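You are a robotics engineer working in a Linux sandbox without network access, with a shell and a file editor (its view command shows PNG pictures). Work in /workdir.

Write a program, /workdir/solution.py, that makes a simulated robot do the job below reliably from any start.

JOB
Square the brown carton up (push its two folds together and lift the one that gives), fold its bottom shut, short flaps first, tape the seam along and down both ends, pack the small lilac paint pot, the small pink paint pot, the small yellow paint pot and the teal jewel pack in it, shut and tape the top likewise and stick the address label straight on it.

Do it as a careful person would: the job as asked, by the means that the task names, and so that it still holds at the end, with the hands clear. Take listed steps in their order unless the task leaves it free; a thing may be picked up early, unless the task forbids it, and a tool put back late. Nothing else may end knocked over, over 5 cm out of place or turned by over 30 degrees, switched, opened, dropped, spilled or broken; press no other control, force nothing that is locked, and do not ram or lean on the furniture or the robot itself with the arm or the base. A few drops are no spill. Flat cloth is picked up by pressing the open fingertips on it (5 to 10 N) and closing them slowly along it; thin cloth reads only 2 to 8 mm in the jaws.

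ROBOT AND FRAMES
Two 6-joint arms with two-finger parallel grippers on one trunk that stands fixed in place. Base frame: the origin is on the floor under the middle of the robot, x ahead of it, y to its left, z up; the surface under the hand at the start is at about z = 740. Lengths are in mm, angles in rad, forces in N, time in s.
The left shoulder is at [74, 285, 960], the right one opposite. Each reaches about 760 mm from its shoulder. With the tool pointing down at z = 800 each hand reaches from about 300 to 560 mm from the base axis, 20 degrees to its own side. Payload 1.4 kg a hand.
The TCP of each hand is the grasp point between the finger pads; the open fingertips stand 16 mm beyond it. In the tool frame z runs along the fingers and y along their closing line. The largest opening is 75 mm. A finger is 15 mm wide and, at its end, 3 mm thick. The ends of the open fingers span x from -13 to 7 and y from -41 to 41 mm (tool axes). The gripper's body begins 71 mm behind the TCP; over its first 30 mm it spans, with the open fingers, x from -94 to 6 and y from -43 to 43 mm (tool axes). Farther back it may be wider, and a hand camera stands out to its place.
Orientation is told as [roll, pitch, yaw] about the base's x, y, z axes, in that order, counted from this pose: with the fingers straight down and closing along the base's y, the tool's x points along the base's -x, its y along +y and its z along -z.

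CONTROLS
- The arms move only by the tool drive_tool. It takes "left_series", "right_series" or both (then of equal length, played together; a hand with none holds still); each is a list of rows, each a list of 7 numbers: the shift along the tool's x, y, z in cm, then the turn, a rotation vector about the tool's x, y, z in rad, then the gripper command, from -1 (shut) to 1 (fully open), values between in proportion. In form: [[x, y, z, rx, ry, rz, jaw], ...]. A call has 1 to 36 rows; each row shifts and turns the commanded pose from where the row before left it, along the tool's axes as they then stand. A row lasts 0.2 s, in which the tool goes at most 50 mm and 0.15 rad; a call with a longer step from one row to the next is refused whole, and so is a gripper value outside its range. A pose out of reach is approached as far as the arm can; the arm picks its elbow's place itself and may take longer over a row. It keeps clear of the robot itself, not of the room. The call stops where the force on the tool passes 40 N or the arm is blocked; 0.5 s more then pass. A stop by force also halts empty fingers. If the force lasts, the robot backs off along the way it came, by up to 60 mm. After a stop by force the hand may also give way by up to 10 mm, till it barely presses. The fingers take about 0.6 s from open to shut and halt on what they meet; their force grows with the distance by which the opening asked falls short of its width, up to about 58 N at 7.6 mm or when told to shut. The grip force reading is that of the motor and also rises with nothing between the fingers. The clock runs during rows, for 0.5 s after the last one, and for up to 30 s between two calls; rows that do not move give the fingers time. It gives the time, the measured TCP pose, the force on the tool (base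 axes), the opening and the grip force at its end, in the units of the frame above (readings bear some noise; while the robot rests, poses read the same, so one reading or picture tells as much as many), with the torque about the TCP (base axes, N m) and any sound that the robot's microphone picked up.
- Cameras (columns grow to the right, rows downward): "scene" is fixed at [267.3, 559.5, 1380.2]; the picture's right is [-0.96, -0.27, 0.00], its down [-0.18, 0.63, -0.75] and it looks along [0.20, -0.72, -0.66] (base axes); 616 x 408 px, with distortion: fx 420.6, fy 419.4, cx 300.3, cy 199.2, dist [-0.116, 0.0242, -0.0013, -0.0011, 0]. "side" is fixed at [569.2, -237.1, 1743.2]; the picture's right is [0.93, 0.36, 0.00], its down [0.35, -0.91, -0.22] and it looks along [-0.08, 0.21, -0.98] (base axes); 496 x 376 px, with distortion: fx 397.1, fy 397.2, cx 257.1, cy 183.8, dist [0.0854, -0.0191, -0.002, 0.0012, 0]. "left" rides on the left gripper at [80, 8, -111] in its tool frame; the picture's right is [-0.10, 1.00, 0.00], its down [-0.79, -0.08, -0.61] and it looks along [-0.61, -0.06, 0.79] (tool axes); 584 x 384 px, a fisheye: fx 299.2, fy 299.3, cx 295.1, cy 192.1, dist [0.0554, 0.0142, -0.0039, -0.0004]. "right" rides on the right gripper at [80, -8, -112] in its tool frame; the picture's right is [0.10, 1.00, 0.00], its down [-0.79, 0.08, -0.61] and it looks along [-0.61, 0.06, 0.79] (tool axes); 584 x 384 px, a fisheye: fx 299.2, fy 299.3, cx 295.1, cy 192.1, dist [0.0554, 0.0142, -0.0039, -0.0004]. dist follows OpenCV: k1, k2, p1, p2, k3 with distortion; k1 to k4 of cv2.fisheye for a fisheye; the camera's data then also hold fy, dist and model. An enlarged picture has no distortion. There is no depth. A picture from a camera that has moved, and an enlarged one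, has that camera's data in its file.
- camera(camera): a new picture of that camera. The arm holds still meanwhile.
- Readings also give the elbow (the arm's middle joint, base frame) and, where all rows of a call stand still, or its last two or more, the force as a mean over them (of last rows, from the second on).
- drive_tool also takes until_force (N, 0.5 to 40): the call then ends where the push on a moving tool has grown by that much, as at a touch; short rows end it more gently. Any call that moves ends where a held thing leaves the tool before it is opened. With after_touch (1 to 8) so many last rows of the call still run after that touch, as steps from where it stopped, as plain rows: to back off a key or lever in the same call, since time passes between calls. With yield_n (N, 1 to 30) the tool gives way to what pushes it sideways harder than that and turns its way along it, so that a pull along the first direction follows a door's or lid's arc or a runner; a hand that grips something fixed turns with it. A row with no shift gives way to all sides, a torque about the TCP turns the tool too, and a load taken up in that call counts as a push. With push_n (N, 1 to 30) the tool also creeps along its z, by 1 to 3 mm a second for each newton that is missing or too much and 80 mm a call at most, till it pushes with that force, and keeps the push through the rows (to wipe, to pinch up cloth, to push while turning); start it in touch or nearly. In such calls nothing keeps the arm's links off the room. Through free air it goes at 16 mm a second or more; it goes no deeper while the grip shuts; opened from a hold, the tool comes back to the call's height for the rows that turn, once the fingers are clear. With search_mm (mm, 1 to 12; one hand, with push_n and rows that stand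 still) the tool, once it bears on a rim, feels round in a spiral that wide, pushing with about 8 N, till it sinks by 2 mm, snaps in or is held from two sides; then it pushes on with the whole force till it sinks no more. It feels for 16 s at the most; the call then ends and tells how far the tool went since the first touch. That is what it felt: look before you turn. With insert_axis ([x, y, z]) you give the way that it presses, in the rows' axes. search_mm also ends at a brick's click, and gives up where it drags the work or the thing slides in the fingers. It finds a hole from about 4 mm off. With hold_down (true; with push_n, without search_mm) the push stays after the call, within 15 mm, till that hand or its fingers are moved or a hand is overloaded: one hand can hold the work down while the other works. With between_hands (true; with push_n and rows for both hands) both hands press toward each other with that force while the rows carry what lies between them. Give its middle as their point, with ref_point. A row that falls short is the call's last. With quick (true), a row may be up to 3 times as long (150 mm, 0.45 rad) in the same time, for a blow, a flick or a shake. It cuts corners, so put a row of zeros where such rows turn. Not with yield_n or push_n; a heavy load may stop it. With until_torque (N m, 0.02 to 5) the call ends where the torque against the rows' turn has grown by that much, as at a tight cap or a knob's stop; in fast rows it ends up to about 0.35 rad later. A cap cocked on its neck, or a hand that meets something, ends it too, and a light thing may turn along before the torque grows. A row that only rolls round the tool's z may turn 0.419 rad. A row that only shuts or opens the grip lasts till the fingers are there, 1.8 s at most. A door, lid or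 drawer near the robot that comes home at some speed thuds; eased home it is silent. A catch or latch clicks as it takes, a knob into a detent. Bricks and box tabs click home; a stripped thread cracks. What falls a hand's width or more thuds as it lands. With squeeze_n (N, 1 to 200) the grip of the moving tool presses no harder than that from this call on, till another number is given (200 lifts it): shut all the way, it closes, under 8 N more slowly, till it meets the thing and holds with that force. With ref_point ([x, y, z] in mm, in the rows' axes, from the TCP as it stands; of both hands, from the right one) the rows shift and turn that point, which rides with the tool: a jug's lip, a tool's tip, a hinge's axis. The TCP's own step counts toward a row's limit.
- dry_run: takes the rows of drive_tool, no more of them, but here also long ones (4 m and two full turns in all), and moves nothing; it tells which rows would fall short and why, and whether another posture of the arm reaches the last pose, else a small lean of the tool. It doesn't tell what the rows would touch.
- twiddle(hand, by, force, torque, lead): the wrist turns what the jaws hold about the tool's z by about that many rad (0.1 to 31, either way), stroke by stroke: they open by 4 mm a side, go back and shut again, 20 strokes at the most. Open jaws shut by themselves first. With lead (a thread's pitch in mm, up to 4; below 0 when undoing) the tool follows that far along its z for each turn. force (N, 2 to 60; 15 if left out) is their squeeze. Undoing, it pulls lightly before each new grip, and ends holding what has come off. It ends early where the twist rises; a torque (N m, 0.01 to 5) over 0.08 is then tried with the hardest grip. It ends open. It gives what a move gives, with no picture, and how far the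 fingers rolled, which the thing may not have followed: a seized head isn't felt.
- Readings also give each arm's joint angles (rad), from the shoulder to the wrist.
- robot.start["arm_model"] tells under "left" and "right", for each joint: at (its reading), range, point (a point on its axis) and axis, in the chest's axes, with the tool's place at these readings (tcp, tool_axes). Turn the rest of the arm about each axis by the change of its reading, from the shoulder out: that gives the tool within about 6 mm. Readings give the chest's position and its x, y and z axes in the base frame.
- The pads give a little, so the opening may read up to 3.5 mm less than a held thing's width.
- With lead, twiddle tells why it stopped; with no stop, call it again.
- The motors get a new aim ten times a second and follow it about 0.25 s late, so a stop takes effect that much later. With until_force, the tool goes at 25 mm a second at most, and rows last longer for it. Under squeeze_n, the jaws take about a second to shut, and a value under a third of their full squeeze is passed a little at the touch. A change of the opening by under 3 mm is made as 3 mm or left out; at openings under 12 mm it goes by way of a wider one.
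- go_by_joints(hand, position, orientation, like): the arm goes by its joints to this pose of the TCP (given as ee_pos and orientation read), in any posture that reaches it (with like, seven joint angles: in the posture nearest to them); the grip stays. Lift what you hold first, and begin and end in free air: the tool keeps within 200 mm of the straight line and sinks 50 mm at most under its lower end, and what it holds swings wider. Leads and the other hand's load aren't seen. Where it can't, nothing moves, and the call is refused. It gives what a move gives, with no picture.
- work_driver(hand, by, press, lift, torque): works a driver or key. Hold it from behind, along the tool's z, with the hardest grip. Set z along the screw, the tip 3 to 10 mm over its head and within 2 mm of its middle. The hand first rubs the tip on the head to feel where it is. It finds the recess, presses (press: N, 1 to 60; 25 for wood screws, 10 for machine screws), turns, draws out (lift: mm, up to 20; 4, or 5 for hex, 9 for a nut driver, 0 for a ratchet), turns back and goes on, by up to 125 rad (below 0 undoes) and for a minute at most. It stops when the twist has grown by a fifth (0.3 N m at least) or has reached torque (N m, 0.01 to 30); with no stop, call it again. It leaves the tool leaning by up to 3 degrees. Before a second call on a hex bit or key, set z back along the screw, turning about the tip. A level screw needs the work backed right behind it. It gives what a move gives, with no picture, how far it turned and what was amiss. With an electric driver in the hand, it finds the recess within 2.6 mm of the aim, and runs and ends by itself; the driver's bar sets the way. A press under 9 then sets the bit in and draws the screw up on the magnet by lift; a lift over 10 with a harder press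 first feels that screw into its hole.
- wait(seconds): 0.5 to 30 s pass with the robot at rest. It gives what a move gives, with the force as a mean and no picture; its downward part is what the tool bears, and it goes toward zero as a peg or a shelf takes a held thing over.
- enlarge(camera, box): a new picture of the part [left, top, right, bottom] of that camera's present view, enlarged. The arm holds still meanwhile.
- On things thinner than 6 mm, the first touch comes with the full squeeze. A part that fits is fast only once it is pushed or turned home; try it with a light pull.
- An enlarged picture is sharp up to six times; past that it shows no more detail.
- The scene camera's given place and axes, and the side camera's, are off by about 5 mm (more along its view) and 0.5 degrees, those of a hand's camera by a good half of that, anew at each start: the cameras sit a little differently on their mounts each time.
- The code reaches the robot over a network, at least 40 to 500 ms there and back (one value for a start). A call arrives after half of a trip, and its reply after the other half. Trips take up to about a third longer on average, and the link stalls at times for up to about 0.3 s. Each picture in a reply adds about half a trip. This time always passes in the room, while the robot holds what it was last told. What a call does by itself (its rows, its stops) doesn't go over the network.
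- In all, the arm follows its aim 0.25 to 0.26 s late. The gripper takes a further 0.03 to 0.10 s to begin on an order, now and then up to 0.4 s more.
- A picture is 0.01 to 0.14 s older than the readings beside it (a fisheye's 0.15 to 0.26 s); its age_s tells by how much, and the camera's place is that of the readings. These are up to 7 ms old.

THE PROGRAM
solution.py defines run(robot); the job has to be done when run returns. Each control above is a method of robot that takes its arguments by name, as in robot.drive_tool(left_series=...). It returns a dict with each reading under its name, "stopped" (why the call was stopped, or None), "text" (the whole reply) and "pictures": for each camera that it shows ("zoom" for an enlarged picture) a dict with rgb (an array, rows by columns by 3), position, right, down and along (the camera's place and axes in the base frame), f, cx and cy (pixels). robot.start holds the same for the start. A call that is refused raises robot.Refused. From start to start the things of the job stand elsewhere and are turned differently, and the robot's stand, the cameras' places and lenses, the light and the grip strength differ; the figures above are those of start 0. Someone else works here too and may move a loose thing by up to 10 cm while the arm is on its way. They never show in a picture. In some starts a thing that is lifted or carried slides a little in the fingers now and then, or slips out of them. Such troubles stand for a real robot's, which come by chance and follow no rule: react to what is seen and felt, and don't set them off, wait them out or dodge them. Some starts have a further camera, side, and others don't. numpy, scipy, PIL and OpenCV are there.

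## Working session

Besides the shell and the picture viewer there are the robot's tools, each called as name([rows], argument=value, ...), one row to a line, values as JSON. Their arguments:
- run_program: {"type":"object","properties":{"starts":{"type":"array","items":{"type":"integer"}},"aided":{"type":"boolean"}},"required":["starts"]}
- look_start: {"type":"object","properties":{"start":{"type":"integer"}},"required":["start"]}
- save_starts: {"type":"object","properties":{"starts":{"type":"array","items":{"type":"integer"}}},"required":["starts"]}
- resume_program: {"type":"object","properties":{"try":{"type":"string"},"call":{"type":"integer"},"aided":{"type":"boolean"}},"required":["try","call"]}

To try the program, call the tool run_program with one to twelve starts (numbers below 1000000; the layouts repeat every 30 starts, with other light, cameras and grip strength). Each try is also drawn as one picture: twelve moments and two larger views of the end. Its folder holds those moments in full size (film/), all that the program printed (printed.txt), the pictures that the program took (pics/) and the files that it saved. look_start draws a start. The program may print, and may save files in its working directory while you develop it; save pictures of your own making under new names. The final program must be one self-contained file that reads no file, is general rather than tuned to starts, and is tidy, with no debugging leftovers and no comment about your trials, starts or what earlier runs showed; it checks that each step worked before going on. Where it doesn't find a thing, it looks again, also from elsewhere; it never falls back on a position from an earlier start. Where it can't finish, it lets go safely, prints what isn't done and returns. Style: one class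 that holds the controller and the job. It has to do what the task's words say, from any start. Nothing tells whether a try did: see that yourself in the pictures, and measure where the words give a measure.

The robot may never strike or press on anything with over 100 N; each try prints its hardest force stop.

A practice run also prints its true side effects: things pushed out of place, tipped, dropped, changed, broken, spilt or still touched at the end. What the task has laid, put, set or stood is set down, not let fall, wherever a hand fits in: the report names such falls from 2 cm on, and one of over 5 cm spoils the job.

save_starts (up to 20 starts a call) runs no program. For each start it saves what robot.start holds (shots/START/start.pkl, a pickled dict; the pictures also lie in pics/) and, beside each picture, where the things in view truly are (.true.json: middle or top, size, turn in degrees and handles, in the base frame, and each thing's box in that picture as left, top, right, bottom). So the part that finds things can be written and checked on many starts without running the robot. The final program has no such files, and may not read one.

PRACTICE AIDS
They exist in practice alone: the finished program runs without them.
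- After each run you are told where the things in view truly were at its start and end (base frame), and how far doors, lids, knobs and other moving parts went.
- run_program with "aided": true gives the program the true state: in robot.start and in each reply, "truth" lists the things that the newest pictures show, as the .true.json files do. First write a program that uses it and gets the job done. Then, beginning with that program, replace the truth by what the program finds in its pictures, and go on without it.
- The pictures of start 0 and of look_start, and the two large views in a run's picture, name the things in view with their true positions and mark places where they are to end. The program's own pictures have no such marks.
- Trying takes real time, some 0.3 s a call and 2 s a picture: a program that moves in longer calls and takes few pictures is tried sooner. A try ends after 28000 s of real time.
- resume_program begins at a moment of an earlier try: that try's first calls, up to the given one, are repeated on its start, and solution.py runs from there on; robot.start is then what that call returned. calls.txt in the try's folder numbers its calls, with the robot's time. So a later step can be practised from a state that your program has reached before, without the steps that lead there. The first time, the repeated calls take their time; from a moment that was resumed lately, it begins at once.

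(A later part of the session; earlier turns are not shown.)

View /workdir/v/all_scene0.png

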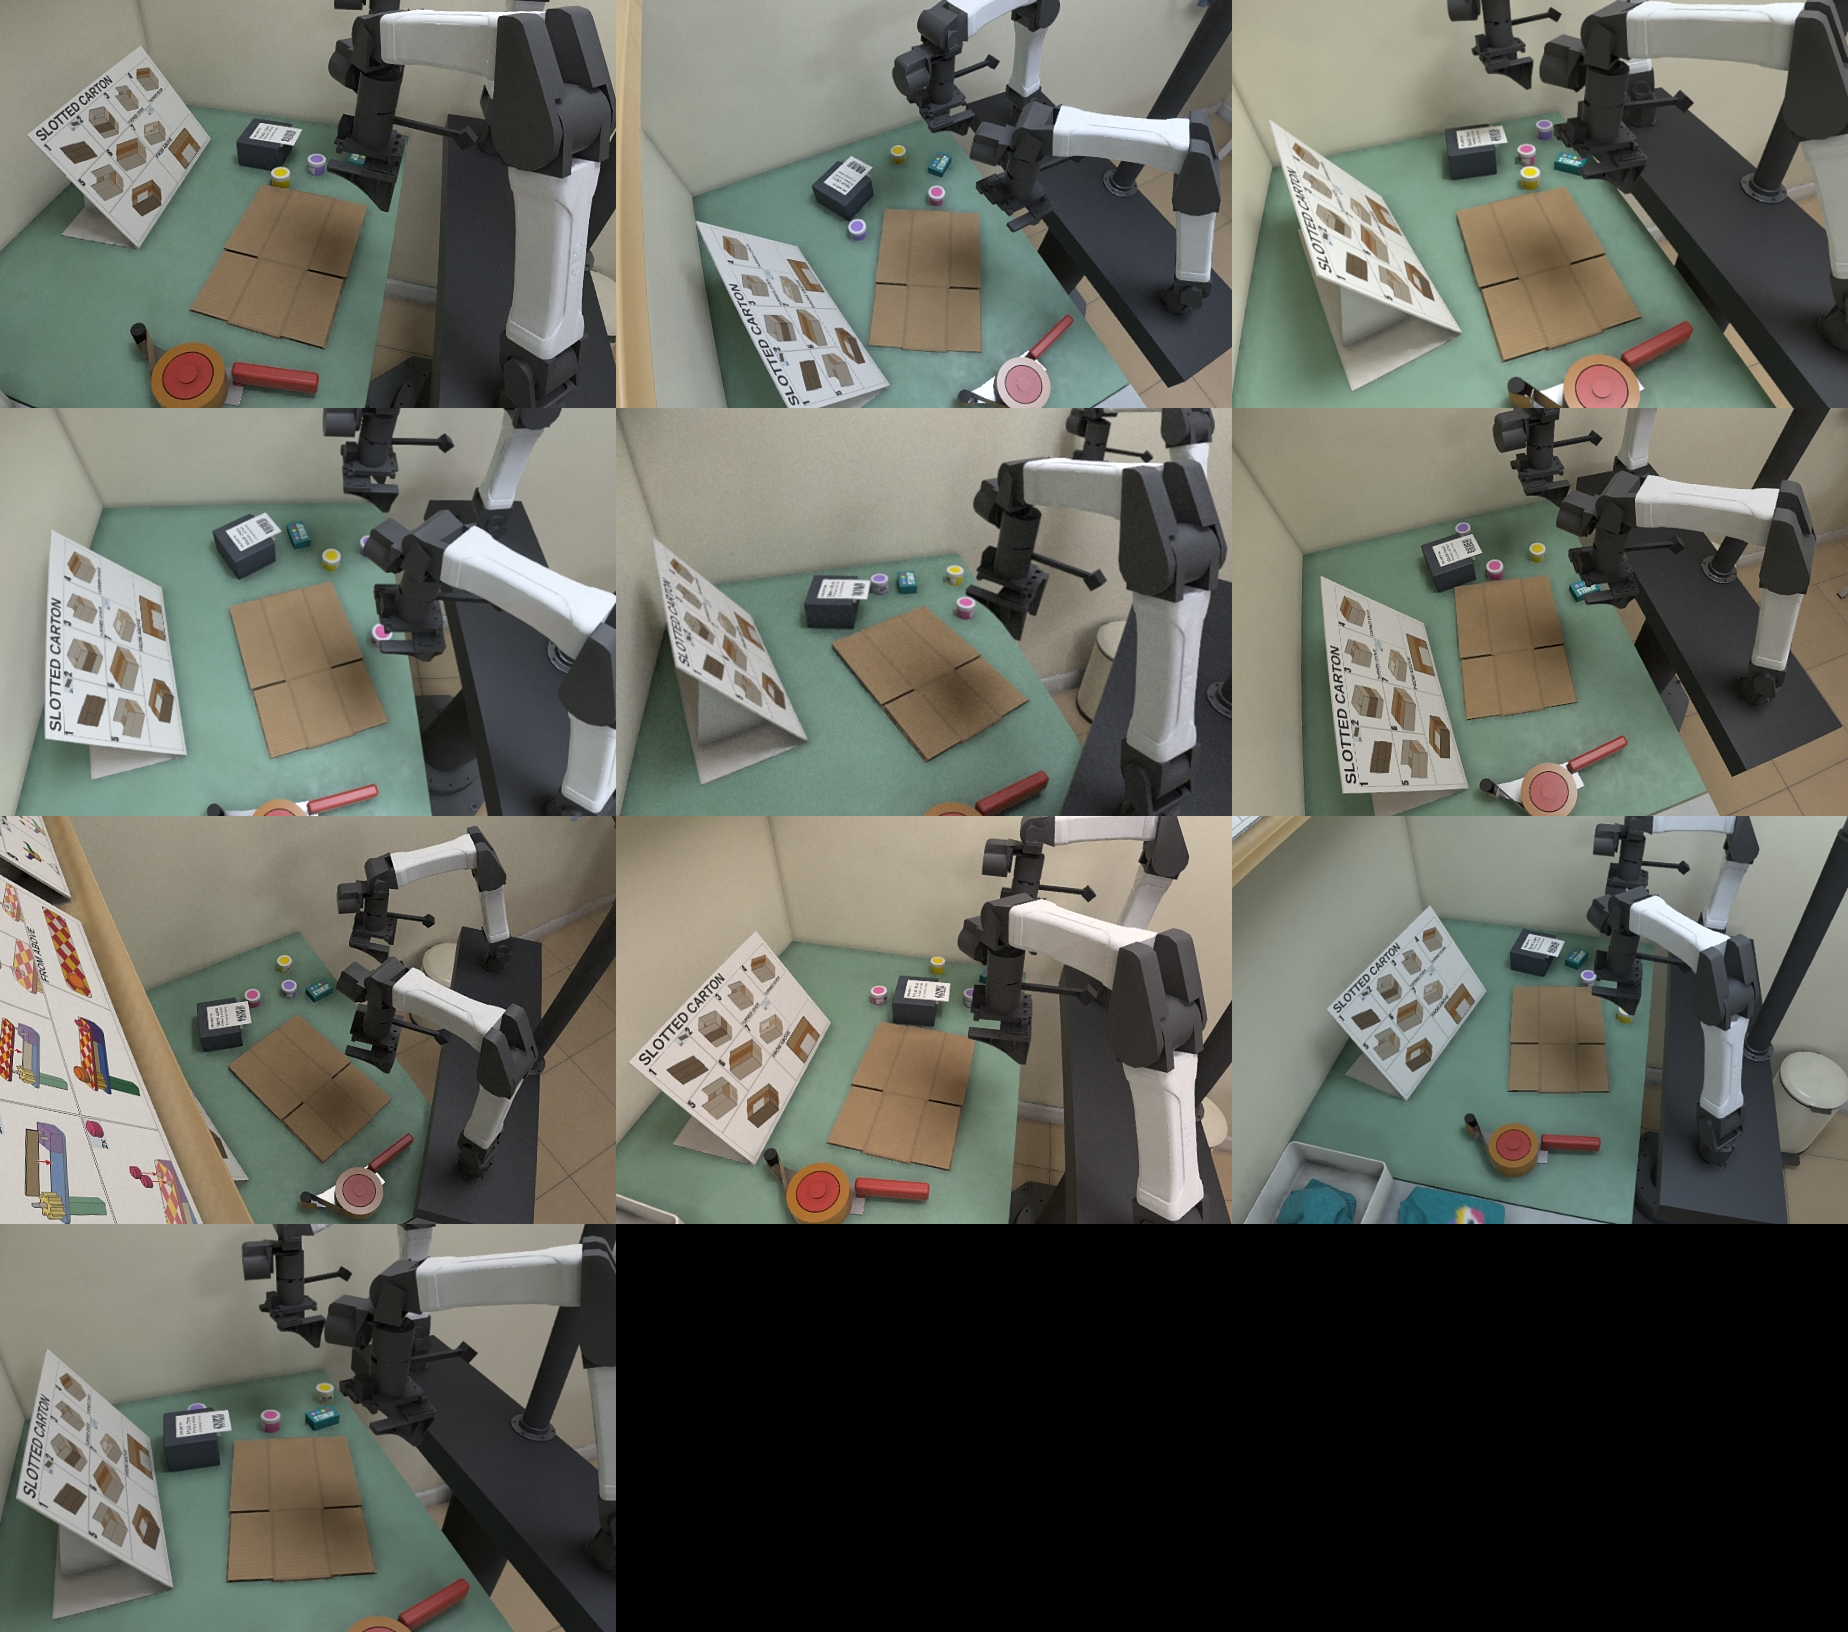

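look_start(start=1)

```text
t: 0.0
left_ee_pos: [273.0, -2.6, 957.1]
left_orientation: [-0.002, -0.011, -0.009]
left_ft_force: [-0.3, 0.4, 0.8]
left_torque: [0.0, -0.01, -0.01]
left_width: 74.9
left_grasp_force: 0.1
left_joint angles: [0.871, 0.485, 0.0, 1.307, 1.34, 1.578, 0.862]
left_elbow: [152.2, 190.0, 1192.9]
right_ee_pos: [313.5, -240.4, 1011.5]
right_orientation: [0.009, -0.004, 0.005]
right_ft_force: [-0.1, -0.4, 0.4]
right_torque: [-0.02, -0.03, 0.0]
right_width: 74.9
right_grasp_force: 0.0
right_joint angles: [0.195, 0.12, 0.0, 1.573, 1.443, 1.564, 0.188]
right_elbow: [110.9, -290.0, 1221.9]
chest position: [-0.1, 0.1, 960.0]
chest axes: [[1.0, 0.0, 0.0], [0.0, 1.0, 0.0], [0.0, 0.0, 1.0]]
pictures: runs/003_start1/pics/000_scene.png, runs/003_start1/pics/000_right.png, runs/003_start1/pics/000_left.png, runs/003_start1/pics/000_side.png
```

```bash
cd /workdir; cat > solution.py <<'E'
import numpy as np, os, sys, time
def run(robot):
    print(os.getcwd(), sys.version, [m for m in dir(robot) if not m.startswith('_')])
    print(robot.start.get('truth'))
    for cam,box in [('side',[330,150,496,376]),('side',[340,160,480,270]),('side',[330,250,470,376]),('scene',[20,40,220,250]),('scene',[120,300,330,408]),('side',[230,20,360,110]),('scene',[220,100,340,200]),('side',[210,250,310,340]),('scene',[180,170,380,360])]:
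        r=robot.enlarge(camera=cam,box=box)
        p=r['pictures']['zoom']
        print({k:(v if k!='rgb' else v.shape) for k,v in p.items()}, r.keys())
    r=robot.drive_tool(left_series=[[0,0,0,0,0,0,1]])
    print(r['text']); print(r.keys(), r['pictures'].keys())
E
```

```text
(no output)
```

run_program(starts=[0], aided=true)

```text
start 0: the program ran to its end; ended at 2 s after 10 calls; force stops 0; side effects: none; picture: runs/004_start0/film.png
truly, at the start (base frame, mm): brown carton middle [452.0, 99.0, 742.0], turned -92.0 degrees; small lilac paint pot middle [462.0, -262.0, 759.0], turned 104.0 degrees; brown carton inside top [407.0, 101.0, 818.0], turned -92.0 degrees; small pink paint pot middle [363.0, -410.0, 759.0], turned 37.0 degrees; small yellow paint pot middle [531.0, -185.0, 759.0], turned -12.0 degrees; teal jewel pack middle [364.0, -325.0, 753.0], turned -93.0 degrees; address label middle [574.0, -289.0, 815.0], turned -91.0 degrees; brown carton back bottom flap middle [358.0, -47.0, 751.0], turned to 0.0 degrees (shut 90.0, open 0.0); brown carton front bottom flap middle [363.0, 102.0, 742.0], turned to 0.0 degrees (shut 90.0, open 0.0); brown carton right bottom flap middle [361.0, -83.0, 744.0], turned to -0.0 degrees (shut 90.0, open 0.0); brown carton left bottom flap middle [368.0, 137.0, 748.0], turned to 0.0 degrees (shut 90.0, open 0.0); brown carton back wall middle [447.0, -50.0, 751.0], turned to 178.0 degrees (shut 90.0, open 0.0); brown carton left wall middle [453.0, 135.0, 748.0], turned to 2.0 degrees (shut 90.0, open 0.0); brown carton back top flap middle [536.0, -53.0, 751.0], turned to 0.0 degrees (shut 90.0, open 0.0); brown carton front top flap middle [541.0, 96.0, 742.0], turned to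 0.0 degrees (shut 90.0, open 0.0); brown carton left top flap middle [538.0, 132.0, 748.0], turned to 0.0 degrees (shut 90.0, open 0.0)
truly, at the end (base frame, mm): brown carton middle [452.0, 99.0, 742.0], turned -92.0 degrees; small lilac paint pot middle [462.0, -262.0, 759.0], turned 104.0 degrees; brown carton inside top [407.0, 101.0, 818.0], turned -92.0 degrees; small pink paint pot middle [363.0, -410.0, 759.0], turned 37.0 degrees; small yellow paint pot middle [531.0, -185.0, 759.0], turned -12.0 degrees; teal jewel pack middle [364.0, -325.0, 753.0], turned -93.0 degrees; address label middle [574.0, -289.0, 815.0], turned -91.0 degrees; brown carton back bottom flap middle [358.0, -47.0, 751.0], turned to 0.0 degrees (shut 90.0, open 0.0); brown carton front bottom flap middle [363.0, 102.0, 742.0], turned to 0.0 degrees (shut 90.0, open 0.0); brown carton right bottom flap middle [361.0, -83.0, 744.0], turned to -0.0 degrees (shut 90.0, open 0.0); brown carton left bottom flap middle [368.0, 137.0, 748.0], turned to 0.0 degrees (shut 90.0, open 0.0); brown carton back wall middle [447.0, -50.0, 751.0], turned to 178.0 degrees (shut 90.0, open 0.0); brown carton left wall middle [453.0, 135.0, 748.0], turned to 2.0 degrees (shut 90.0, open 0.0); brown carton back top flap middle [536.0, -53.0, 751.0], turned to 0.0 degrees (shut 90.0, open 0.0); brown carton front top flap middle [541.0, 96.0, 742.0], turned to 0.0 degrees (shut 90.0, open 0.0); brown carton left top flap middle [538.0, 132.0, 748.0], turned to 0.0 degrees (shut 90.0, open 0.0)
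truly, parts that move: brown carton back bottom flap turns from 90 (shut) to 0 (open) degrees: 0 at the start, 0 to 0 on the way, 0 at the end; brown carton front bottom flap turns from 90 (shut) to 0 (open) degrees: 0 at the start, 0 to 0 on the way, 0 at the end; brown carton right bottom flap turns from 90 (shut) to 0 (open) degrees: -0 at the start, -0 to -0 on the way, -0 at the end; brown carton left bottom flap turns from 90 (shut) to 0 (open) degrees: 0 at the start, 0 to 0 on the way, 0 at the end; brown carton back wall turns from 90 (shut) to 0 (open) degrees: 178 at the start, 178 to 178 on the way, 178 at the end; brown carton left wall turns from 90 (shut) to 0 (open) degrees: 2 at the start, 2 to 2 on the way, 2 at the end; brown carton back top flap turns from 90 (shut) to 0 (open) degrees: 0 at the start, 0 to 0 on the way, 0 at the end; brown carton front top flap turns from 90 (shut) to 0 (open) degrees: 0 at the start, 0 to 0 on the way, 0 at the end
.0, 'age_s': 0.058, 'rgb': (375, 496, 3)} dict_keys(['stopped', 'text', '3.85 times; it has an f, cx and cy of its own', 'truth', 'pictures'])
{'position': array([ 267.3,  559.5, 1380.2]), 'right': array([-0.9625, -0.2714,  0.    ]), 'down': array([-0.1788,  0.634 , -0.7524]), 'along': array([ 0.2042, -0.7241, -0.6588]), 'f': 1706.8, 'cx': 391.0, 'cy': 407.2, 'age_s': 0.095, 'rgb': (411, 616, 3)} dict_keys(['stopped', 'text', '4.06 times; it has an f, cx and cy of its own', 'truth', 'pictures'])
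{'position': array([ 569.2, -237.1, 1743.2]), 'right': array([0.9338, 0.3577, 0.    ]), 'down': array([ 0.3489, -0.911 , -0.2196]), 'along': array([-0.0785,  0.2051, -0.9756]), 'f': 1681.5, 'cx': 236.0, 'cy': -279.6, 'age_s': 0.094, 'rgb': (375, 496, 3)} dict_keys(['stopped', 'text', '4.23 times; it has an f, cx and cy of its own', 'truth', 'pictures'])
{'position': array([ 267.3,  559.5, 1380.2]), 'right': array([-0.9625, -0.2714,  0.    ]), 'down': array([-0.1788,  0.634 , -0.7524]), 'along': array([ 0.2042, -0.7241, -0.6588]), 'f': 883.7, 'cx': 351.9, 'cy': 62.0, 'age_s': 0.065, 'rgb': (411, 616, 3)} dict_keys(['stopped', 'text', '2.10 times; it has an f, cx and cy of its own', 'truth', 'pictures'])
t: 1.6
left_ee_pos: [271.5, 26.3, 956.7]
left_orientation: [-0.002, -0.012, -0.01]
left_ft_force: [0.0, -0.2, 0.6]
left_mean force: [-0.07, 0.17, 0.21]
left_torque: [0.01, 0.03, -0.01]
left_width: 75.0
left_grasp_force: 0.1
left_joint angles: [0.824, 0.389, 0.0, 1.449, 1.293, 1.578, 0.813]
left_elbow: [141.9, 212.1, 1204.0]
right_ee_pos: [296.7, -259.7, 1003.3]
right_orientation: [0.014, -0.005, 0.002]
right_ft_force: [0.3, -0.1, 0.2]
right_mean force: [0.3, 0.03, 0.08]
right_torque: [-0.03, 0.0, -0.01]
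right_width: 75.0
right_grasp_force: 0.1
right_joint angles: [0.136, 0.04, 0.0, 1.691, 1.403, 1.559, 0.133]
right_elbow: [90.0, -296.1, 1223.9]
left joints allow a turn about the tool's z of: [2.967, -1.222]
chest position: [0.1, 0.1, 960.1]
chest axes: [[1.0, 0.0, 0.0], [0.0, 1.0, 0.0], [0.0, 0.0, 1.0]]
dict_keys(['stopped', 'text', 't', 'left_ee_pos', 'left_orientation', 'left_ft_force', 'left_mean force', 'left_torque', 'left_width', 'left_grasp_force', 'left_joint angles', 'left_elbow', 'right_ee_pos', 'right_orientation', 'right_ft_force', 'right_mean force', 'right_torque', 'right_width', 'right_grasp_force', 'right_joint angles', 'right_elbow', "left joints allow a turn about the tool's z of", 'chest position', 'chest axes', 'truth', 'pictures']) dict_keys([])
```

```bash
cd /workdir; ls -R runs/004_start0 | head -60; head -c 1500 runs/004_start0/printed.txt; cat runs/004_start0/calls.txt; python3 - <<'E'
from PIL import Image
import glob
fs=sorted(glob.glob('/workdir/runs/004_start0/pics/*zoom*.png'))
W=Image.new('RGB',(616*3,411*3))
for i,f in enumerate(fs):
    im=Image.open(f); W.paste(im,((i%3)*616,(i//3)*411))
W.save('/workdir/v/z.png')
E
```

```text
runs/004_start0:
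calls.txt
film
film.png
pics
printed.txt
solution.py

runs/004_start0/film:
00_0s.png
01_0s.png
02_0s.png
03_0s.png
04_0s.png
05_0s.png
06_2s.png
07_2s.png
08_2s.png
09_2s.png
10_2s.png
11_2s.png

runs/004_start0/pics:
000_left.json
000_left.png
000_right.json
000_right.png
000_scene.json
000_scene.png
000_side.json
000_side.png
001_zoom.json
001_zoom.png
002_zoom.json
002_zoom.png
003_zoom.json
003_zoom.png
004_zoom.json
004_zoom.png
005_zoom.json
005_zoom.png
006_zoom.json
006_zoom.png
007_zoom.json
007_zoom.png
008_zoom.json
008_zoom.png
009_zoom.json
009_zoom.png
/workdir/runs/004_start0 3.13.15 (main, Aug  5 2026, 12:25:43) [GCC 15.3.0] ['Refused', 'start']
[{'name': 'brown carton', 'centre': [452.0, 99.0, 742.0], 'size': [220.0, 101.0, 4.0], 'yaw': -92.0, 'tilt': 0, 'foot_top_z': [740.0, 743.0]}, {'name': 'small lilac paint pot', 'centre': [462.0, -262.0, 759.0], 'size': [45.0, 45.0, 38.0], 'yaw': 104.0, 'tilt': 0, 'foot_top_z': [740.0, 778.0]}, {'name': 'brown carton inside', 'top': [407.0, 101.0, 818.0], 'size': [208.0, 138.0], 'yaw': -92.0}, {'name': 'small pink paint pot', 'centre': [363.0, -410.0, 759.0], 'size': [45.0, 45.0, 38.0], 'yaw': 37.0, 'tilt': 0, 'foot_top_z': [740.0, 778.0]}, {'name': 'small yellow paint pot', 'centre': [531.0, -185.0, 759.0], 'size': [45.0, 45.0, 38.0], 'yaw': -12.0, 'tilt': 0, 'foot_top_z': [740.0, 778.0]}, {'name': 'teal jewel pack', 'centre': [364.0, -325.0, 753.0], 'size': [70.0, 45.0, 26.0], 'yaw': -93.0, 'tilt': 0, 'foot_top_z': [740.0, 766.0]}, {'name': 'address label', 'centre': [574.0, -289.0, 815.0], 'size': [76.0, 114.0, 0.0], 'yaw': -91.0, 'tilt': 0, 'foot_top_z': [814.0, 816.0]}, {'name': 'brown carton back bottom flap', 'centre': [358.0, -47.0, 751.0], 'handles': [[327.0, -82.0, 751.0]], 'moves': 'turns', 'axis': [-0.03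, -1.0, 0.0], 'pivot': [396.0, -49.0, 751.0], 'now': 0.0, 'shut_open': [90.0, 0.0]}, {'name': 'brown carton front bottom flap', 'centre': [363.0, 102.0, 742.0], 'handles': [[334.0, 139.0, 742.0]], 'moves': 'turns', 'axis': [0.03, 1.0, 0.0], 'pivot': [401.0, 101.0, 742.0]1 0.1 s enlarge
2 0.2 s enlarge
3 0.3 s enlarge
4 0.3 s enlarge
5 0.5 s enlarge
6 0.5 s enlarge
7 0.6 s enlarge
8 0.7 s enlarge
9 0.8 s enlarge
10 1.6 s drive_tool
```

View /workdir/v/z.png

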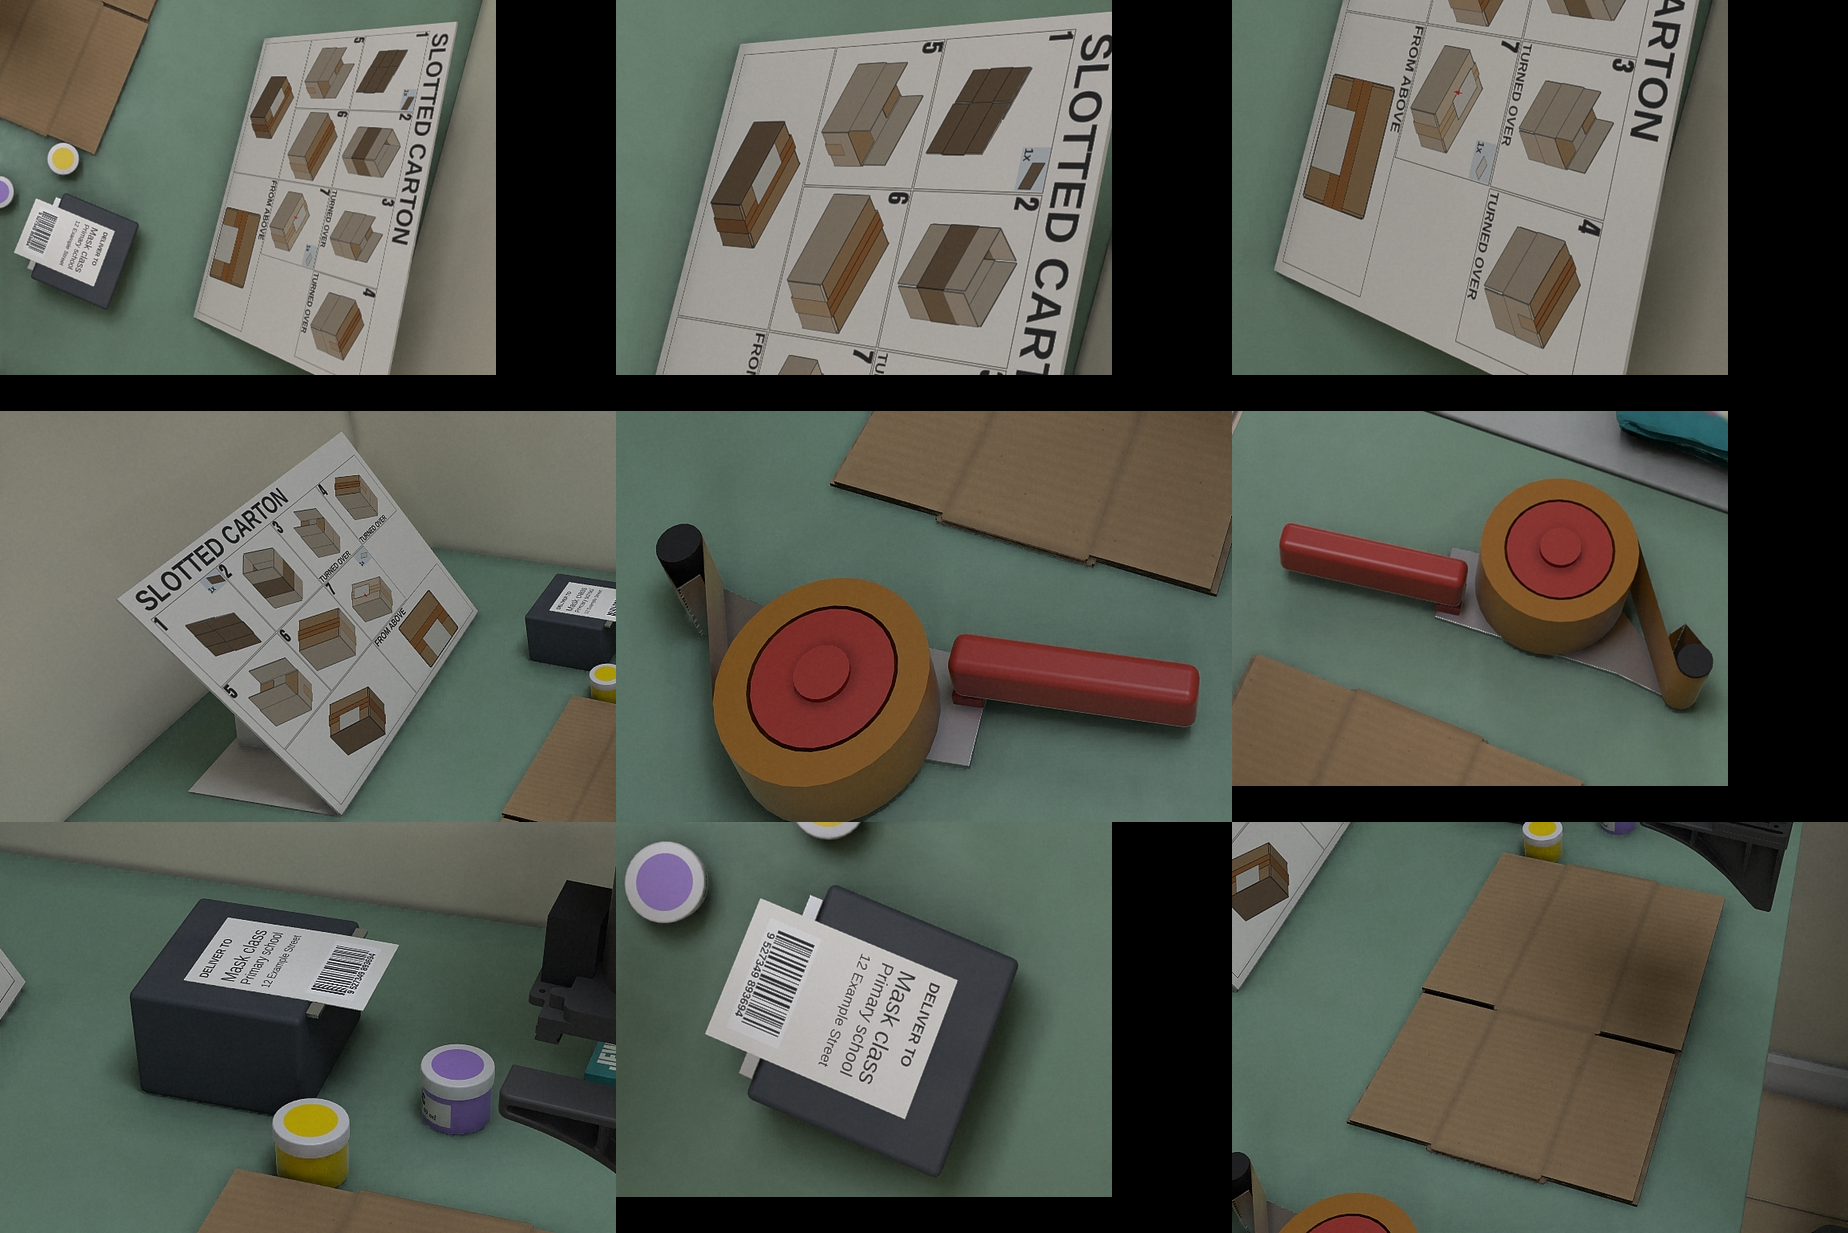

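```bash
cd /workdir; cat > dev/kin_fit.py <<'E'
import pickle, numpy as np
from scipy.spatial.transform import Rotation as Rot
np.set_printoptions(precision=2,suppress=True)
for s in [0,1,15]:
  d=pickle.load(open(f'shots/{s}/start.pkl','rb'))
  for h in ['left','right']:
    m=d['arm_model'][h]; at=np.array(m['at']); P=np.array(m['point']); A=np.array(m['axis'])
    tcp=np.array(m['tcp']); R=np.array(m['tool_axes']).T
    # go to zero config (J6=pi/2)
    q0=np.array([0,0,0,np.pi/2,0,np.pi/2,0])
    P=P.copy();A=A.copy()
    for i in range(7):
        if i==2: continue
        r=Rot.from_rotvec(A[i]/np.linalg.norm(A[i])*(q0[i]-at[i])).as_matrix()
        for j in range(i+1,7):
            P[j]=P[i]+r@(P[j]-P[i]); A[j]=r@A[j]
        tcp=P[i]+r@(tcp-P[i]); R=r@R
    print(s,h);print(np.c_[P,A]);print(tcp,R.round(3).tolist())
E
python3 dev/kin_fit.py
```

```text
0 left
[[ 60.   300.   -40.9    0.     0.    -1.  ]
 [ 80.03 299.98   0.    -0.     1.     0.  ]
 [ 80.03 299.98   0.     0.     0.     0.  ]
 [ 79.98 299.98 263.96  -0.     1.     0.  ]
 [324.95 300.02 323.97  -0.     1.     0.  ]
 [398.92 300.07 363.54  -0.     0.     1.  ]
 [434.25 300.05 323.99  -1.    -0.    -0.  ]]
[565.17 300.04 280.03] [[0.0, -0.0, 1.0], [-0.0, 1.0, 0.0], [-1.0, -0.0, 0.0]]
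0 right
[[  60.   -300.    -40.9     0.      0.      1.  ]
 [  79.98 -300.02   -0.     -0.      1.      0.  ]
 [  79.98 -300.02   -0.      0.      0.      0.  ]
 [  80.01 -299.98  264.02   -0.      1.      0.  ]
 [ 325.   -299.95  324.01   -0.      1.      0.  ]
 [ 399.03 -299.98  363.55    0.      0.     -1.  ]
 [ 434.31 -299.98  324.04    1.     -0.      0.  ]]
[ 565.34 -299.98  280.01] [[0.0, 0.0, 1.0], [0.0, 1.0, -0.0], [-1.0, 0.0, 0.0]]
1 left
[[ 60.   300.   -40.9    0.     0.    -1.  ]
 [ 80.01 300.01   0.     0.     1.     0.  ]
 [ 80.01 300.01   0.     0.     0.     0.  ]
 [ 80.02 300.01 263.96   0.     1.     0.  ]
 [324.96 299.99 324.03   0.     1.     0.  ]
 [398.97 300.02 363.61  -0.     0.     1.  ]
 [434.26 300.   324.07  -1.    -0.    -0.  ]]
[565.29 299.95 280.13] [[0.0, -0.0, 1.0], [-0.0, 1.0, 0.0], [-1.0, 0.0, 0.0]]
1 right
[[  60.   -300.    -40.9     0.      0.      1.  ]
 [  79.98 -299.97    0.      0.      1.      0.  ]
 [  79.98 -299.97    0.      0.      0.      0.  ]
 [  79.96 -300.01  264.01    0.      1.     -0.  ]
 [ 325.02 -299.95  324.01    0.      1.     -0.  ]
 [ 399.02 -299.97  363.5     0.     -0.     -1.  ]
 [ 434.32 -300.    323.93    1.     -0.      0.  ]]
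[ 565.28 -299.96  279.99] [[-0.0, -0.0, 1.0], [-0.0, 1.0, -0.0], [-1.0, -0.0, 0.0]]
15 left
[[ 60.   300.   -40.9    0.     0.    -1.  ]
 [ 80.   300.02   0.    -0.     1.     0.  ]
 [ 80.   300.02   0.     0.     0.     0.  ]
 [ 79.99 299.99 264.01  -0.     1.    -0.  ]
 [324.99 300.   323.96  -0.     1.    -0.  ]
 [398.99 300.01 363.53   0.     0.     1.  ]
 [434.29 300.08 323.98  -1.    -0.    -0.  ]]
[565.26 300.01 280.05] [[-0.0, -0.0, 1.0], [0.0, 1.0, 0.0], [-1.0, 0.0, 0.0]]
15 right
[[  60.   -300.    -40.9     0.      0.      1.  ]
 [  80.04 -300.01    0.      0.      1.      0.  ]
 [  80.04 -300.01    0.      0.      0.      0.  ]
 [  80.01 -300.    263.93    0.      1.     -0.  ]
 [ 325.06 -299.99  323.95    0.      1.     -0.  ]
 [ 399.03 -300.04  363.49   -0.      0.     -1.  ]
 [ 434.36 -300.04  323.96    1.      0.     -0.  ]]
[ 565.35 -300.03  279.91] [[-0.0, 0.0, 1.0], [0.0, 1.0, 0.0], [-1.0, 0.0, -0.0]]
```

```bash
cd /workdir; cat > dev/lib.py <<'E'
import numpy as np, cv2, math, json, os
from scipy.spatial.transform import Rotation as Rot
np.set_printoptions(precision=1,suppress=True,linewidth=160)
A=lambda *v: np.array(v if len(v)>1 else v[0],float)
D=math.radians
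def unit(v): v=np.asarray(v,float); return v/np.linalg.norm(v)
def rv(v): return Rot.from_rotvec(np.asarray(v,float)).as_matrix()
def Rx(a): return rv([a,0,0])
def Ry(a): return rv([0,a,0])
def Rz(a): return rv([0,0,a])
def logR(R): return Rot.from_matrix(R).as_rotvec()
R0=np.diag([-1.,1,-1])
def rpy2R(o): return Rot.from_euler('xyz',o).as_matrix()@R0
def R2rpy(R): return Rot.from_matrix(R@R0).as_euler('xyz')
def frame(z,x=None,y=None):
    z=unit(z)
    if x is not None:
        x=unit(A(x)-z*np.dot(x,z)); y=np.cross(z,x)
    else:
        y=unit(A(y)-z*np.dot(y,z)); x=np.cross(y,z)
    return np.c_[x,y,z]
SG={'left':-1,'right':1}
LO=A(-2.583,-1.536,0.035,-1.536,0.035,-2.059); HI=A(3.019,2.059,3.054,1.536,3.107,2.059)
T0=np.array([[0,0,1],[0,1,0],[-1,0,0.]])
def fk(h,q,links=False):
    s=SG[h]; B=A(60,-300*s,960)
    R=Rz(s*q[0]); p=B+R@A(20,0,0); L=[p]
    R=R@Ry(q[1]); p=p+R@A(0,0,264); L.append(p)
    R=R@Ry(q[2]-np.pi/2); p=p+R@A(245,0,60); L.append(p)
    R=R@Ry(q[3]); p=p+R@A(74,0,0); L.append(p); R5=R
    R=R@Rz(-s*(q[4]-np.pi/2))@Rx(s*q[5]); p=p+R@A(166.3,0,-44)
    return (p,R@T0,L,R5) if links else (p,R@T0)
def ik(h,p,R,alls=False):
    """returns q, margin (rad; <0 when out of range)"""
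    s=SG[h]; B=A(60,-300*s,960)
    W=p+R@A(-44,0,-166.3)-B
    out=[]
    a=math.atan2(W[1],W[0]); r=math.hypot(W[0],W[1])-20
    M=Rz(-a)@R@T0.T   # = Ry(ph) Rz(ps) Rx(ro)
    ps=math.asin(np.clip(M[1,0],-1,1)); ph=math.atan2(-M[2,0],M[0,0]); ro=math.atan2(-M[1,2],M[1,1])
    if ph<-np.pi/2: ph+=2*np.pi
    x=r-74*math.cos(ph); z=W[2]+74*math.sin(ph)
    d=math.hypot(x,z); l1=264; l2=math.hypot(245,60)
    c=(l1*l1+d*d-l2*l2)/(2*l1*d)
    reach=(l1+l2-d)/100
    q2=math.atan2(x,z)-math.acos(np.clip(c,-1,1))
    ex,ez=l1*math.sin(q2),l1*math.cos(q2)
    fp=math.atan2(-(z-ez),x-ex)+math.atan2(60,245)
    q=A(s*a,q2,fp-q2+np.pi/2,ph-fp,np.pi/2-s*ps,s*ro)
    return q,min(np.min(q-LO),np.min(HI-q),reach)
def q6(r,h): q=r[h+'_joint angles']; return A(q[:2]+q[3:])
def project(c,P):
    P=np.atleast_2d(np.asarray(P,float))-A(c['position'])
    x=P@A(c['right']);y=P@A(c['down']);z=P@A(c['along'])
    d=c.get('dist'); fy=c.get('fy',c['f'])
    if d is None: u,v=x/z,y/z
    elif c['model']=='fisheye':
        r=np.hypot(x,y)+1e-12; t=np.arctan2(r,z); t2=t*t
        td=t*(1+t2*(d[0]+t2*(d[1]+t2*(d[2]+t2*d[3])))); u,v=x/r*td,y/r*td
    else:
        a,b=x/z,y/z; r2=a*a+b*b; k=1+r2*(d[0]+r2*(d[1]+r2*d[4]))
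        u=a*k+2*d[2]*a*b+d[3]*(r2+2*a*a); v=b*k+d[2]*(r2+2*b*b)+2*d[3]*a*b
    return np.c_[c['cx']+c['f']*u,c['cy']+fy*v]
def rays(c,uv):
    uv=np.atleast_2d(np.asarray(uv,float)); d=c.get('dist'); fy=c.get('fy',c['f'])
    u=(uv[:,0]-c['cx'])/c['f']; v=(uv[:,1]-c['cy'])/fy
    if d is None: V=np.c_[u,v,np.ones_like(u)]
    elif c['model']=='fisheye':
        td=np.hypot(u,v)+1e-12; t=td.copy()
        for _ in range(12): t2=t*t; t=td/(1+t2*(d[0]+t2*(d[1]+t2*(d[2]+t2*d[3]))))
        V=np.c_[u/td*np.sin(t),v/td*np.sin(t),np.cos(t)]
    else:
        a,b=u.copy(),v.copy()
        for _ in range(20):
            r2=a*a+b*b; k=1+r2*(d[0]+r2*(d[1]+r2*d[4]))
            a,b=(u-2*d[2]*a*b-d[3]*(r2+2*a*a))/k,(v-d[2]*(r2+2*b*b)-2*d[3]*a*b)/k
        V=np.c_[a,b,np.ones_like(a)]
    V=V@np.array([c['right'],c['down'],c['along']],float)
    return V/np.linalg.norm(V,axis=1)[:,None]
def onplane(c,uv,z):
    V=rays(c,uv); o=A(c['position']); return o+V*((z-o[2])/V[:,2])[:,None]
def loadpic(f):
    c=json.load(open(f[:-4]+'.json')); c['rgb']=cv2.imread(f)[:,:,::-1].copy(); return c
E
cat > dev/t1.py <<'E'
from lib import *
import pickle
for s in [0,1,15]:
  d=pickle.load(open(f'../shots/{s}/start.pkl','rb'))
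  for h in ['left','right']:
    q=q6(d,h); p,R=fk(h,q); print(p,d[h+'_ee_pos'],R2rpy(R)*1000,d[h+'_orientation']); print(ik(h,p,R)[0]*100-q*100)
E
cd dev; python3 t1.py
```

```text
[271.2  26.6 956.7] [271.5, 26.4, 956.7] [ -1.3 -11.1 -11. ] [-0.002, -0.01, -0.01]
[ 0.  0.  0. -0.  0.  0.]
[ 296.5 -259.8 1003.5] [296.6, -259.5, 1003.3] [12.4 -4.   3. ] [0.014, -0.003, 0.004]
[-0. -0.  0.  0.  0. -0.]
[273.   -3.  957.5] [273.0, -2.6, 957.1] [ -2.6 -11.7  -9. ] [-0.002, -0.011, -0.009]
[ 0.  0. -0.  0.  0. -0.]
[ 313.5 -240.4 1011.3] [313.5, -240.4, 1011.5] [ 7.7 -4.2  7. ] [0.009, -0.004, 0.005]
[0. 0. 0. 0. 0. 0.]
[301.4 428.1 953.5] [301.6, 428.1, 953.7] [-8.2 -3.2 11. ] [-0.007, -0.003, 0.009]
[-0. -0. -0.  0.  0.  0.]
[266.   45.3 956.2] [265.5, 45.6, 956.1] [10.2  5.9 16.1] [0.01, 0.007, 0.016]
[ 0.  0. -0.  0.  0.  0.]
```

```bash
cd /workdir; cat > solution.py <<'E'
import sys; sys.path.insert(0,'/workdir/dev')
from lib import *
def rows(p0,Ra,p1,Rb,jaw,step=30,rs=.12):
    w=logR(Ra.T@Rb); n=max(1,int(np.ceil(max(np.linalg.norm(p1-p0)/step,np.linalg.norm(w)/rs))))
    out=[];R=Ra
    for i in range(n):
        out.append([*(R.T@(p1-p0)/n/10),*(w/n),jaw]); R=R@rv(w/n)
    return [[float(x) for x in r] for r in out]
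def run(robot):
    r=robot.start
    C={h:(A(r[h+'_ee_pos']),rpy2R(r[h+'_orientation'])) for h in SG}
    def go(h,p,R,jaw=1,**k):
        r=robot.drive_tool(**{h+'_series':rows(*C[h],A(p),R,jaw)},**k); C[h]=(A(p),R)
        print(h,'t',r['t'],'cmd',A(p),'err',A(r[h+'_ee_pos'])-p,'rot',np.degrees(logR(rpy2R(r[h+'_orientation'])@R.T)),'F',r[h+'_ft_force'],r['stopped'],'m',round(ik(h,A(p),R)[1],2))
        return r
    h='right'
    for p in [(400,-250,950),(400,-250,950),(400,-250,950),(400,-250,900),(400,-250,895),(400,-250,890),(400,-250,895),(400,-250,900),(400,-250,905),(400,-250,910),(410,-250,910),(420,-250,910),(410,-250,910),(400,-250,910),(400,-240,910),(400,-230,910),(400,-240,910),(400,-250,910),(520,-250,910),(520,-100,910),(300,-100,910),(300,-400,910),(400,-250,950)]:
        r=go(h,p,R0)
    print(r['text'])
    r=go(h,(420,-150,950),Ry(D(-90))@R0); robot.camera(camera='scene'); robot.camera(camera='side')
    h='left'
    for p,R in [((380,330,900),R0),((470,330,880),R0),((500,330,860),Rz(D(60))@R0),((520,330,850),Rz(D(-60))@R0)]:
        r=go(h,p,R); robot.camera(camera='left'); robot.camera(camera='scene')
    print(r['text'])
    print(robot.dry_run(left_series=[[0,0,-30,0,0,0,1]])['text'])
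E
```

```text
(no output)
```

run_program(starts=[0])

```text
start 0: the program ran to its end; ended at 39 s after 39 calls; force stops 0; side effects: none; picture: runs/005_start0/film.png
truly, at the start (base frame, mm): brown carton middle [452.0, 99.0, 742.0], turned -92.0 degrees; small lilac paint pot middle [462.0, -262.0, 759.0], turned 104.0 degrees; brown carton inside top [407.0, 101.0, 818.0], turned -92.0 degrees; small pink paint pot middle [363.0, -410.0, 759.0], turned 37.0 degrees; small yellow paint pot middle [531.0, -185.0, 759.0], turned -12.0 degrees; teal jewel pack middle [364.0, -325.0, 753.0], turned -93.0 degrees; address label middle [574.0, -289.0, 815.0], turned -91.0 degrees; brown carton back bottom flap middle [358.0, -47.0, 751.0], turned to 0.0 degrees (shut 90.0, open 0.0); brown carton front bottom flap middle [363.0, 102.0, 742.0], turned to 0.0 degrees (shut 90.0, open 0.0); brown carton right bottom flap middle [361.0, -83.0, 744.0], turned to -0.0 degrees (shut 90.0, open 0.0); brown carton left bottom flap middle [368.0, 137.0, 748.0], turned to 0.0 degrees (shut 90.0, open 0.0); brown carton back wall middle [447.0, -50.0, 751.0], turned to 178.0 degrees (shut 90.0, open 0.0); brown carton left wall middle [453.0, 135.0, 748.0], turned to 2.0 degrees (shut 90.0, open 0.0); brown carton back top flap middle [536.0, -53.0, 751.0], turned to 0.0 degrees (shut 90.0, open 0.0); brown carton front top flap middle [541.0, 96.0, 742.0], turned to 0.0 degrees (shut 90.0, open 0.0); brown carton left top flap middle [538.0, 132.0, 748.0], turned to 0.0 degrees (shut 90.0, open 0.0)
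truly, at the end (base frame, mm): brown carton middle [452.0, 99.0, 742.0], turned -92.0 degrees; small lilac paint pot middle [462.0, -262.0, 759.0], turned 104.0 degrees; brown carton inside top [407.0, 101.0, 818.0], turned -92.0 degrees; small pink paint pot middle [363.0, -410.0, 759.0], turned 37.0 degrees; small yellow paint pot middle [531.0, -185.0, 759.0], turned -12.0 degrees; teal jewel pack middle [364.0, -325.0, 753.0], turned -93.0 degrees; address label middle [574.0, -289.0, 815.0], turned -91.0 degrees; red tape gun middle [473.0, 321.0, 769.0], turned 7.0 degrees; brown carton left top flap middle [538.0, 132.0, 748.0], turned to 0.0 degrees (shut 90.0, open 0.0); brown carton left wall middle [453.0, 135.0, 748.0], turned to 2.0 degrees (shut 90.0, open 0.0); brown carton right wall middle [446.0, -86.0, 744.0], turned to 2.0 degrees (shut 90.0, open 0.0); brown carton back bottom flap middle [358.0, -47.0, 751.0], turned to 0.0 degrees (shut 90.0, open 0.0); folded teal t-shirt middle [613.0, 545.0, 771.0], turned -89.0 degrees; brown carton back wall middle [447.0, -50.0, 751.0], turned to 178.0 degrees (shut 90.0, open 0.0); folded teal t-shirt middle [623.0, 549.0, 750.0], turned -91.0 degrees; brown carton front top flap middle [541.0, 96.0, 742.0], turned to 0.0 degrees (shut 90.0, open 0.0)
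truly, parts that move: brown carton back bottom flap turns from 90 (shut) to 0 (open) degrees: 0 at the start, 0 to 0 on the way, 0 at the end; brown carton front bottom flap turns from 90 (shut) to 0 (open) degrees: 0 at the start, 0 to 0 on the way, 0 at the end; brown carton right bottom flap turns from 90 (shut) to 0 (open) degrees: -0 at the start, -0 to -0 on the way, -0 at the end; brown carton left bottom flap turns from 90 (shut) to 0 (open) degrees: 0 at the start, 0 to 0 on the way, 0 at the end; brown carton back wall turns from 90 (shut) to 0 (open) degrees: 178 at the start, 178 to 178 on the way, 178 at the end; brown carton left wall turns from 90 (shut) to 0 (open) degrees: 2 at the start, 2 to 2 on the way, 2 at the end; brown carton back top flap turns from 90 (shut) to 0 (open) degrees: 0 at the start, 0 to 0 on the way, 0 at the end; brown carton front top flap turns from 90 (shut) to 0 (open) degrees: 0 at the start, 0 to 0 on the way, 0 at the end
the measured one m 0.49
right t 23.7 cmd [ 400. -250.  950.] err [-37.  -24.6   3.8] rot [1.2 2.9 5.5] F [-5.0, -0.5, -0.7] None m 0.23
t: 23.7
left_ee_pos: [271.5, 26.3, 956.6]
left_orientation: [-0.004, -0.012, -0.01]
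left_ft_force: [0.2, -0.1, 0.2]
left_torque: [-0.01, 0.0, 0.01]
left_width: 75.0
left_grasp_force: 0.1
left_joint angles: [0.824, 0.389, 0.0, 1.449, 1.293, 1.578, 0.813]
left_elbow: [141.9, 212.1, 1204.0]
right_ee_pos: [363.0, -274.6, 953.8]
right_orientation: [0.024, 0.05, 0.096]
right_ft_force: [-5.0, -0.5, -0.7]
right_torque: [-0.1, -0.06, 0.04]
right_width: 75.0
right_grasp_force: 0.1
right_joint angles: [0.075, 0.342, 0.0, 1.538, 1.314, 1.548, -0.021]
right_elbow: [168.0, -292.0, 1208.9]
right joints allow a turn about the tool's z of: [2.094, -2.094]
the right forearm leant on something, up to 17 N
chest position: [0.1, 0.1, 960.1]
chest axes: [[1.0, 0.0, 0.0], [0.0, 1.0, 0.0], [0.0, 0.0, 1.0]]
hardest press of base, trunk or arm so far: 36 N
stops so far: 1
right t 27.1 cmd [ 420. -150.  950.] err [-50.8 -17.3 -12.2] rot [0.2 9.4 5.4] F [0.9, -0.4, 2.3] None m 0.18
left t 30.0 cmd [380. 330. 900.] err [-6.1 -2.   1.6] rot [0.4 0.2 1.5] F [-4.6, 0.3, -1.4] None m 0.46
left t 31.6 cmd [470. 330. 880.] err [1.6 4.  2.5] rot [ 0.5 -1.9  0.1] F [-6.2, 0.2, -0.5] None m 0.32
left t 34.3 cmd [500. 330. 860.] err [-0.4 -0.8  8.9] rot [ 0.3 -0.8 -1.5] F [-2.2, 0.1, 0.2] None m 0.35
left t 38.8 cmd [520. 330. 850.] err [ -4.2   2.4 -11.2] rot [0.2 1.7 1.8] F [7.7, 0.2, -0.3] None m 0.32
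t: 38.8
left_ee_pos: [515.8, 332.4, 838.8]
left_orientation: [-0.023, 0.018, -1.016]
left_ft_force: [7.7, 0.2, -0.3]
left_torque: [0.04, 0.04, 0.05]
left_width: 75.0
left_grasp_force: 0.0
left_joint angles: [0.012, 0.958, 0.0, 0.986, 1.227, 1.574, -1.004]
left_elbow: [295.9, 296.8, 1112.1]
right_ee_pos: [374.8, -166.7, 957.1]
right_orientation: [0.487, -1.48, -0.41]
right_ft_force: [0.3, -0.8, 2.3]
right_torque: [0.02, 0.06, 0.03]
right_width: 75.0
right_grasp_force: 0.1
right_joint angles: [0.658, -0.223, 0.0, 2.925, -1.037, 2.147, 0.094]
right_elbow: [29.0, -324.0, 1217.1]
left joints allow a turn about the tool's z of: [0.873, -3.142]
chest position: [0.1, 0.1, 960.1]
chest axes: [[1.0, 0.0, 0.0], [0.0, 1.0, 0.0], [0.0, 0.0, 1.0]]
hardest press of base, trunk or arm so far: 36 N
stops so far: 1
left hand would fall short: row 1 (row 1: joint 4 at its end (1 is at the shoulder); short by 221.0 mm and 0.0 rad; no clear posture reaches the last pose from here)
```

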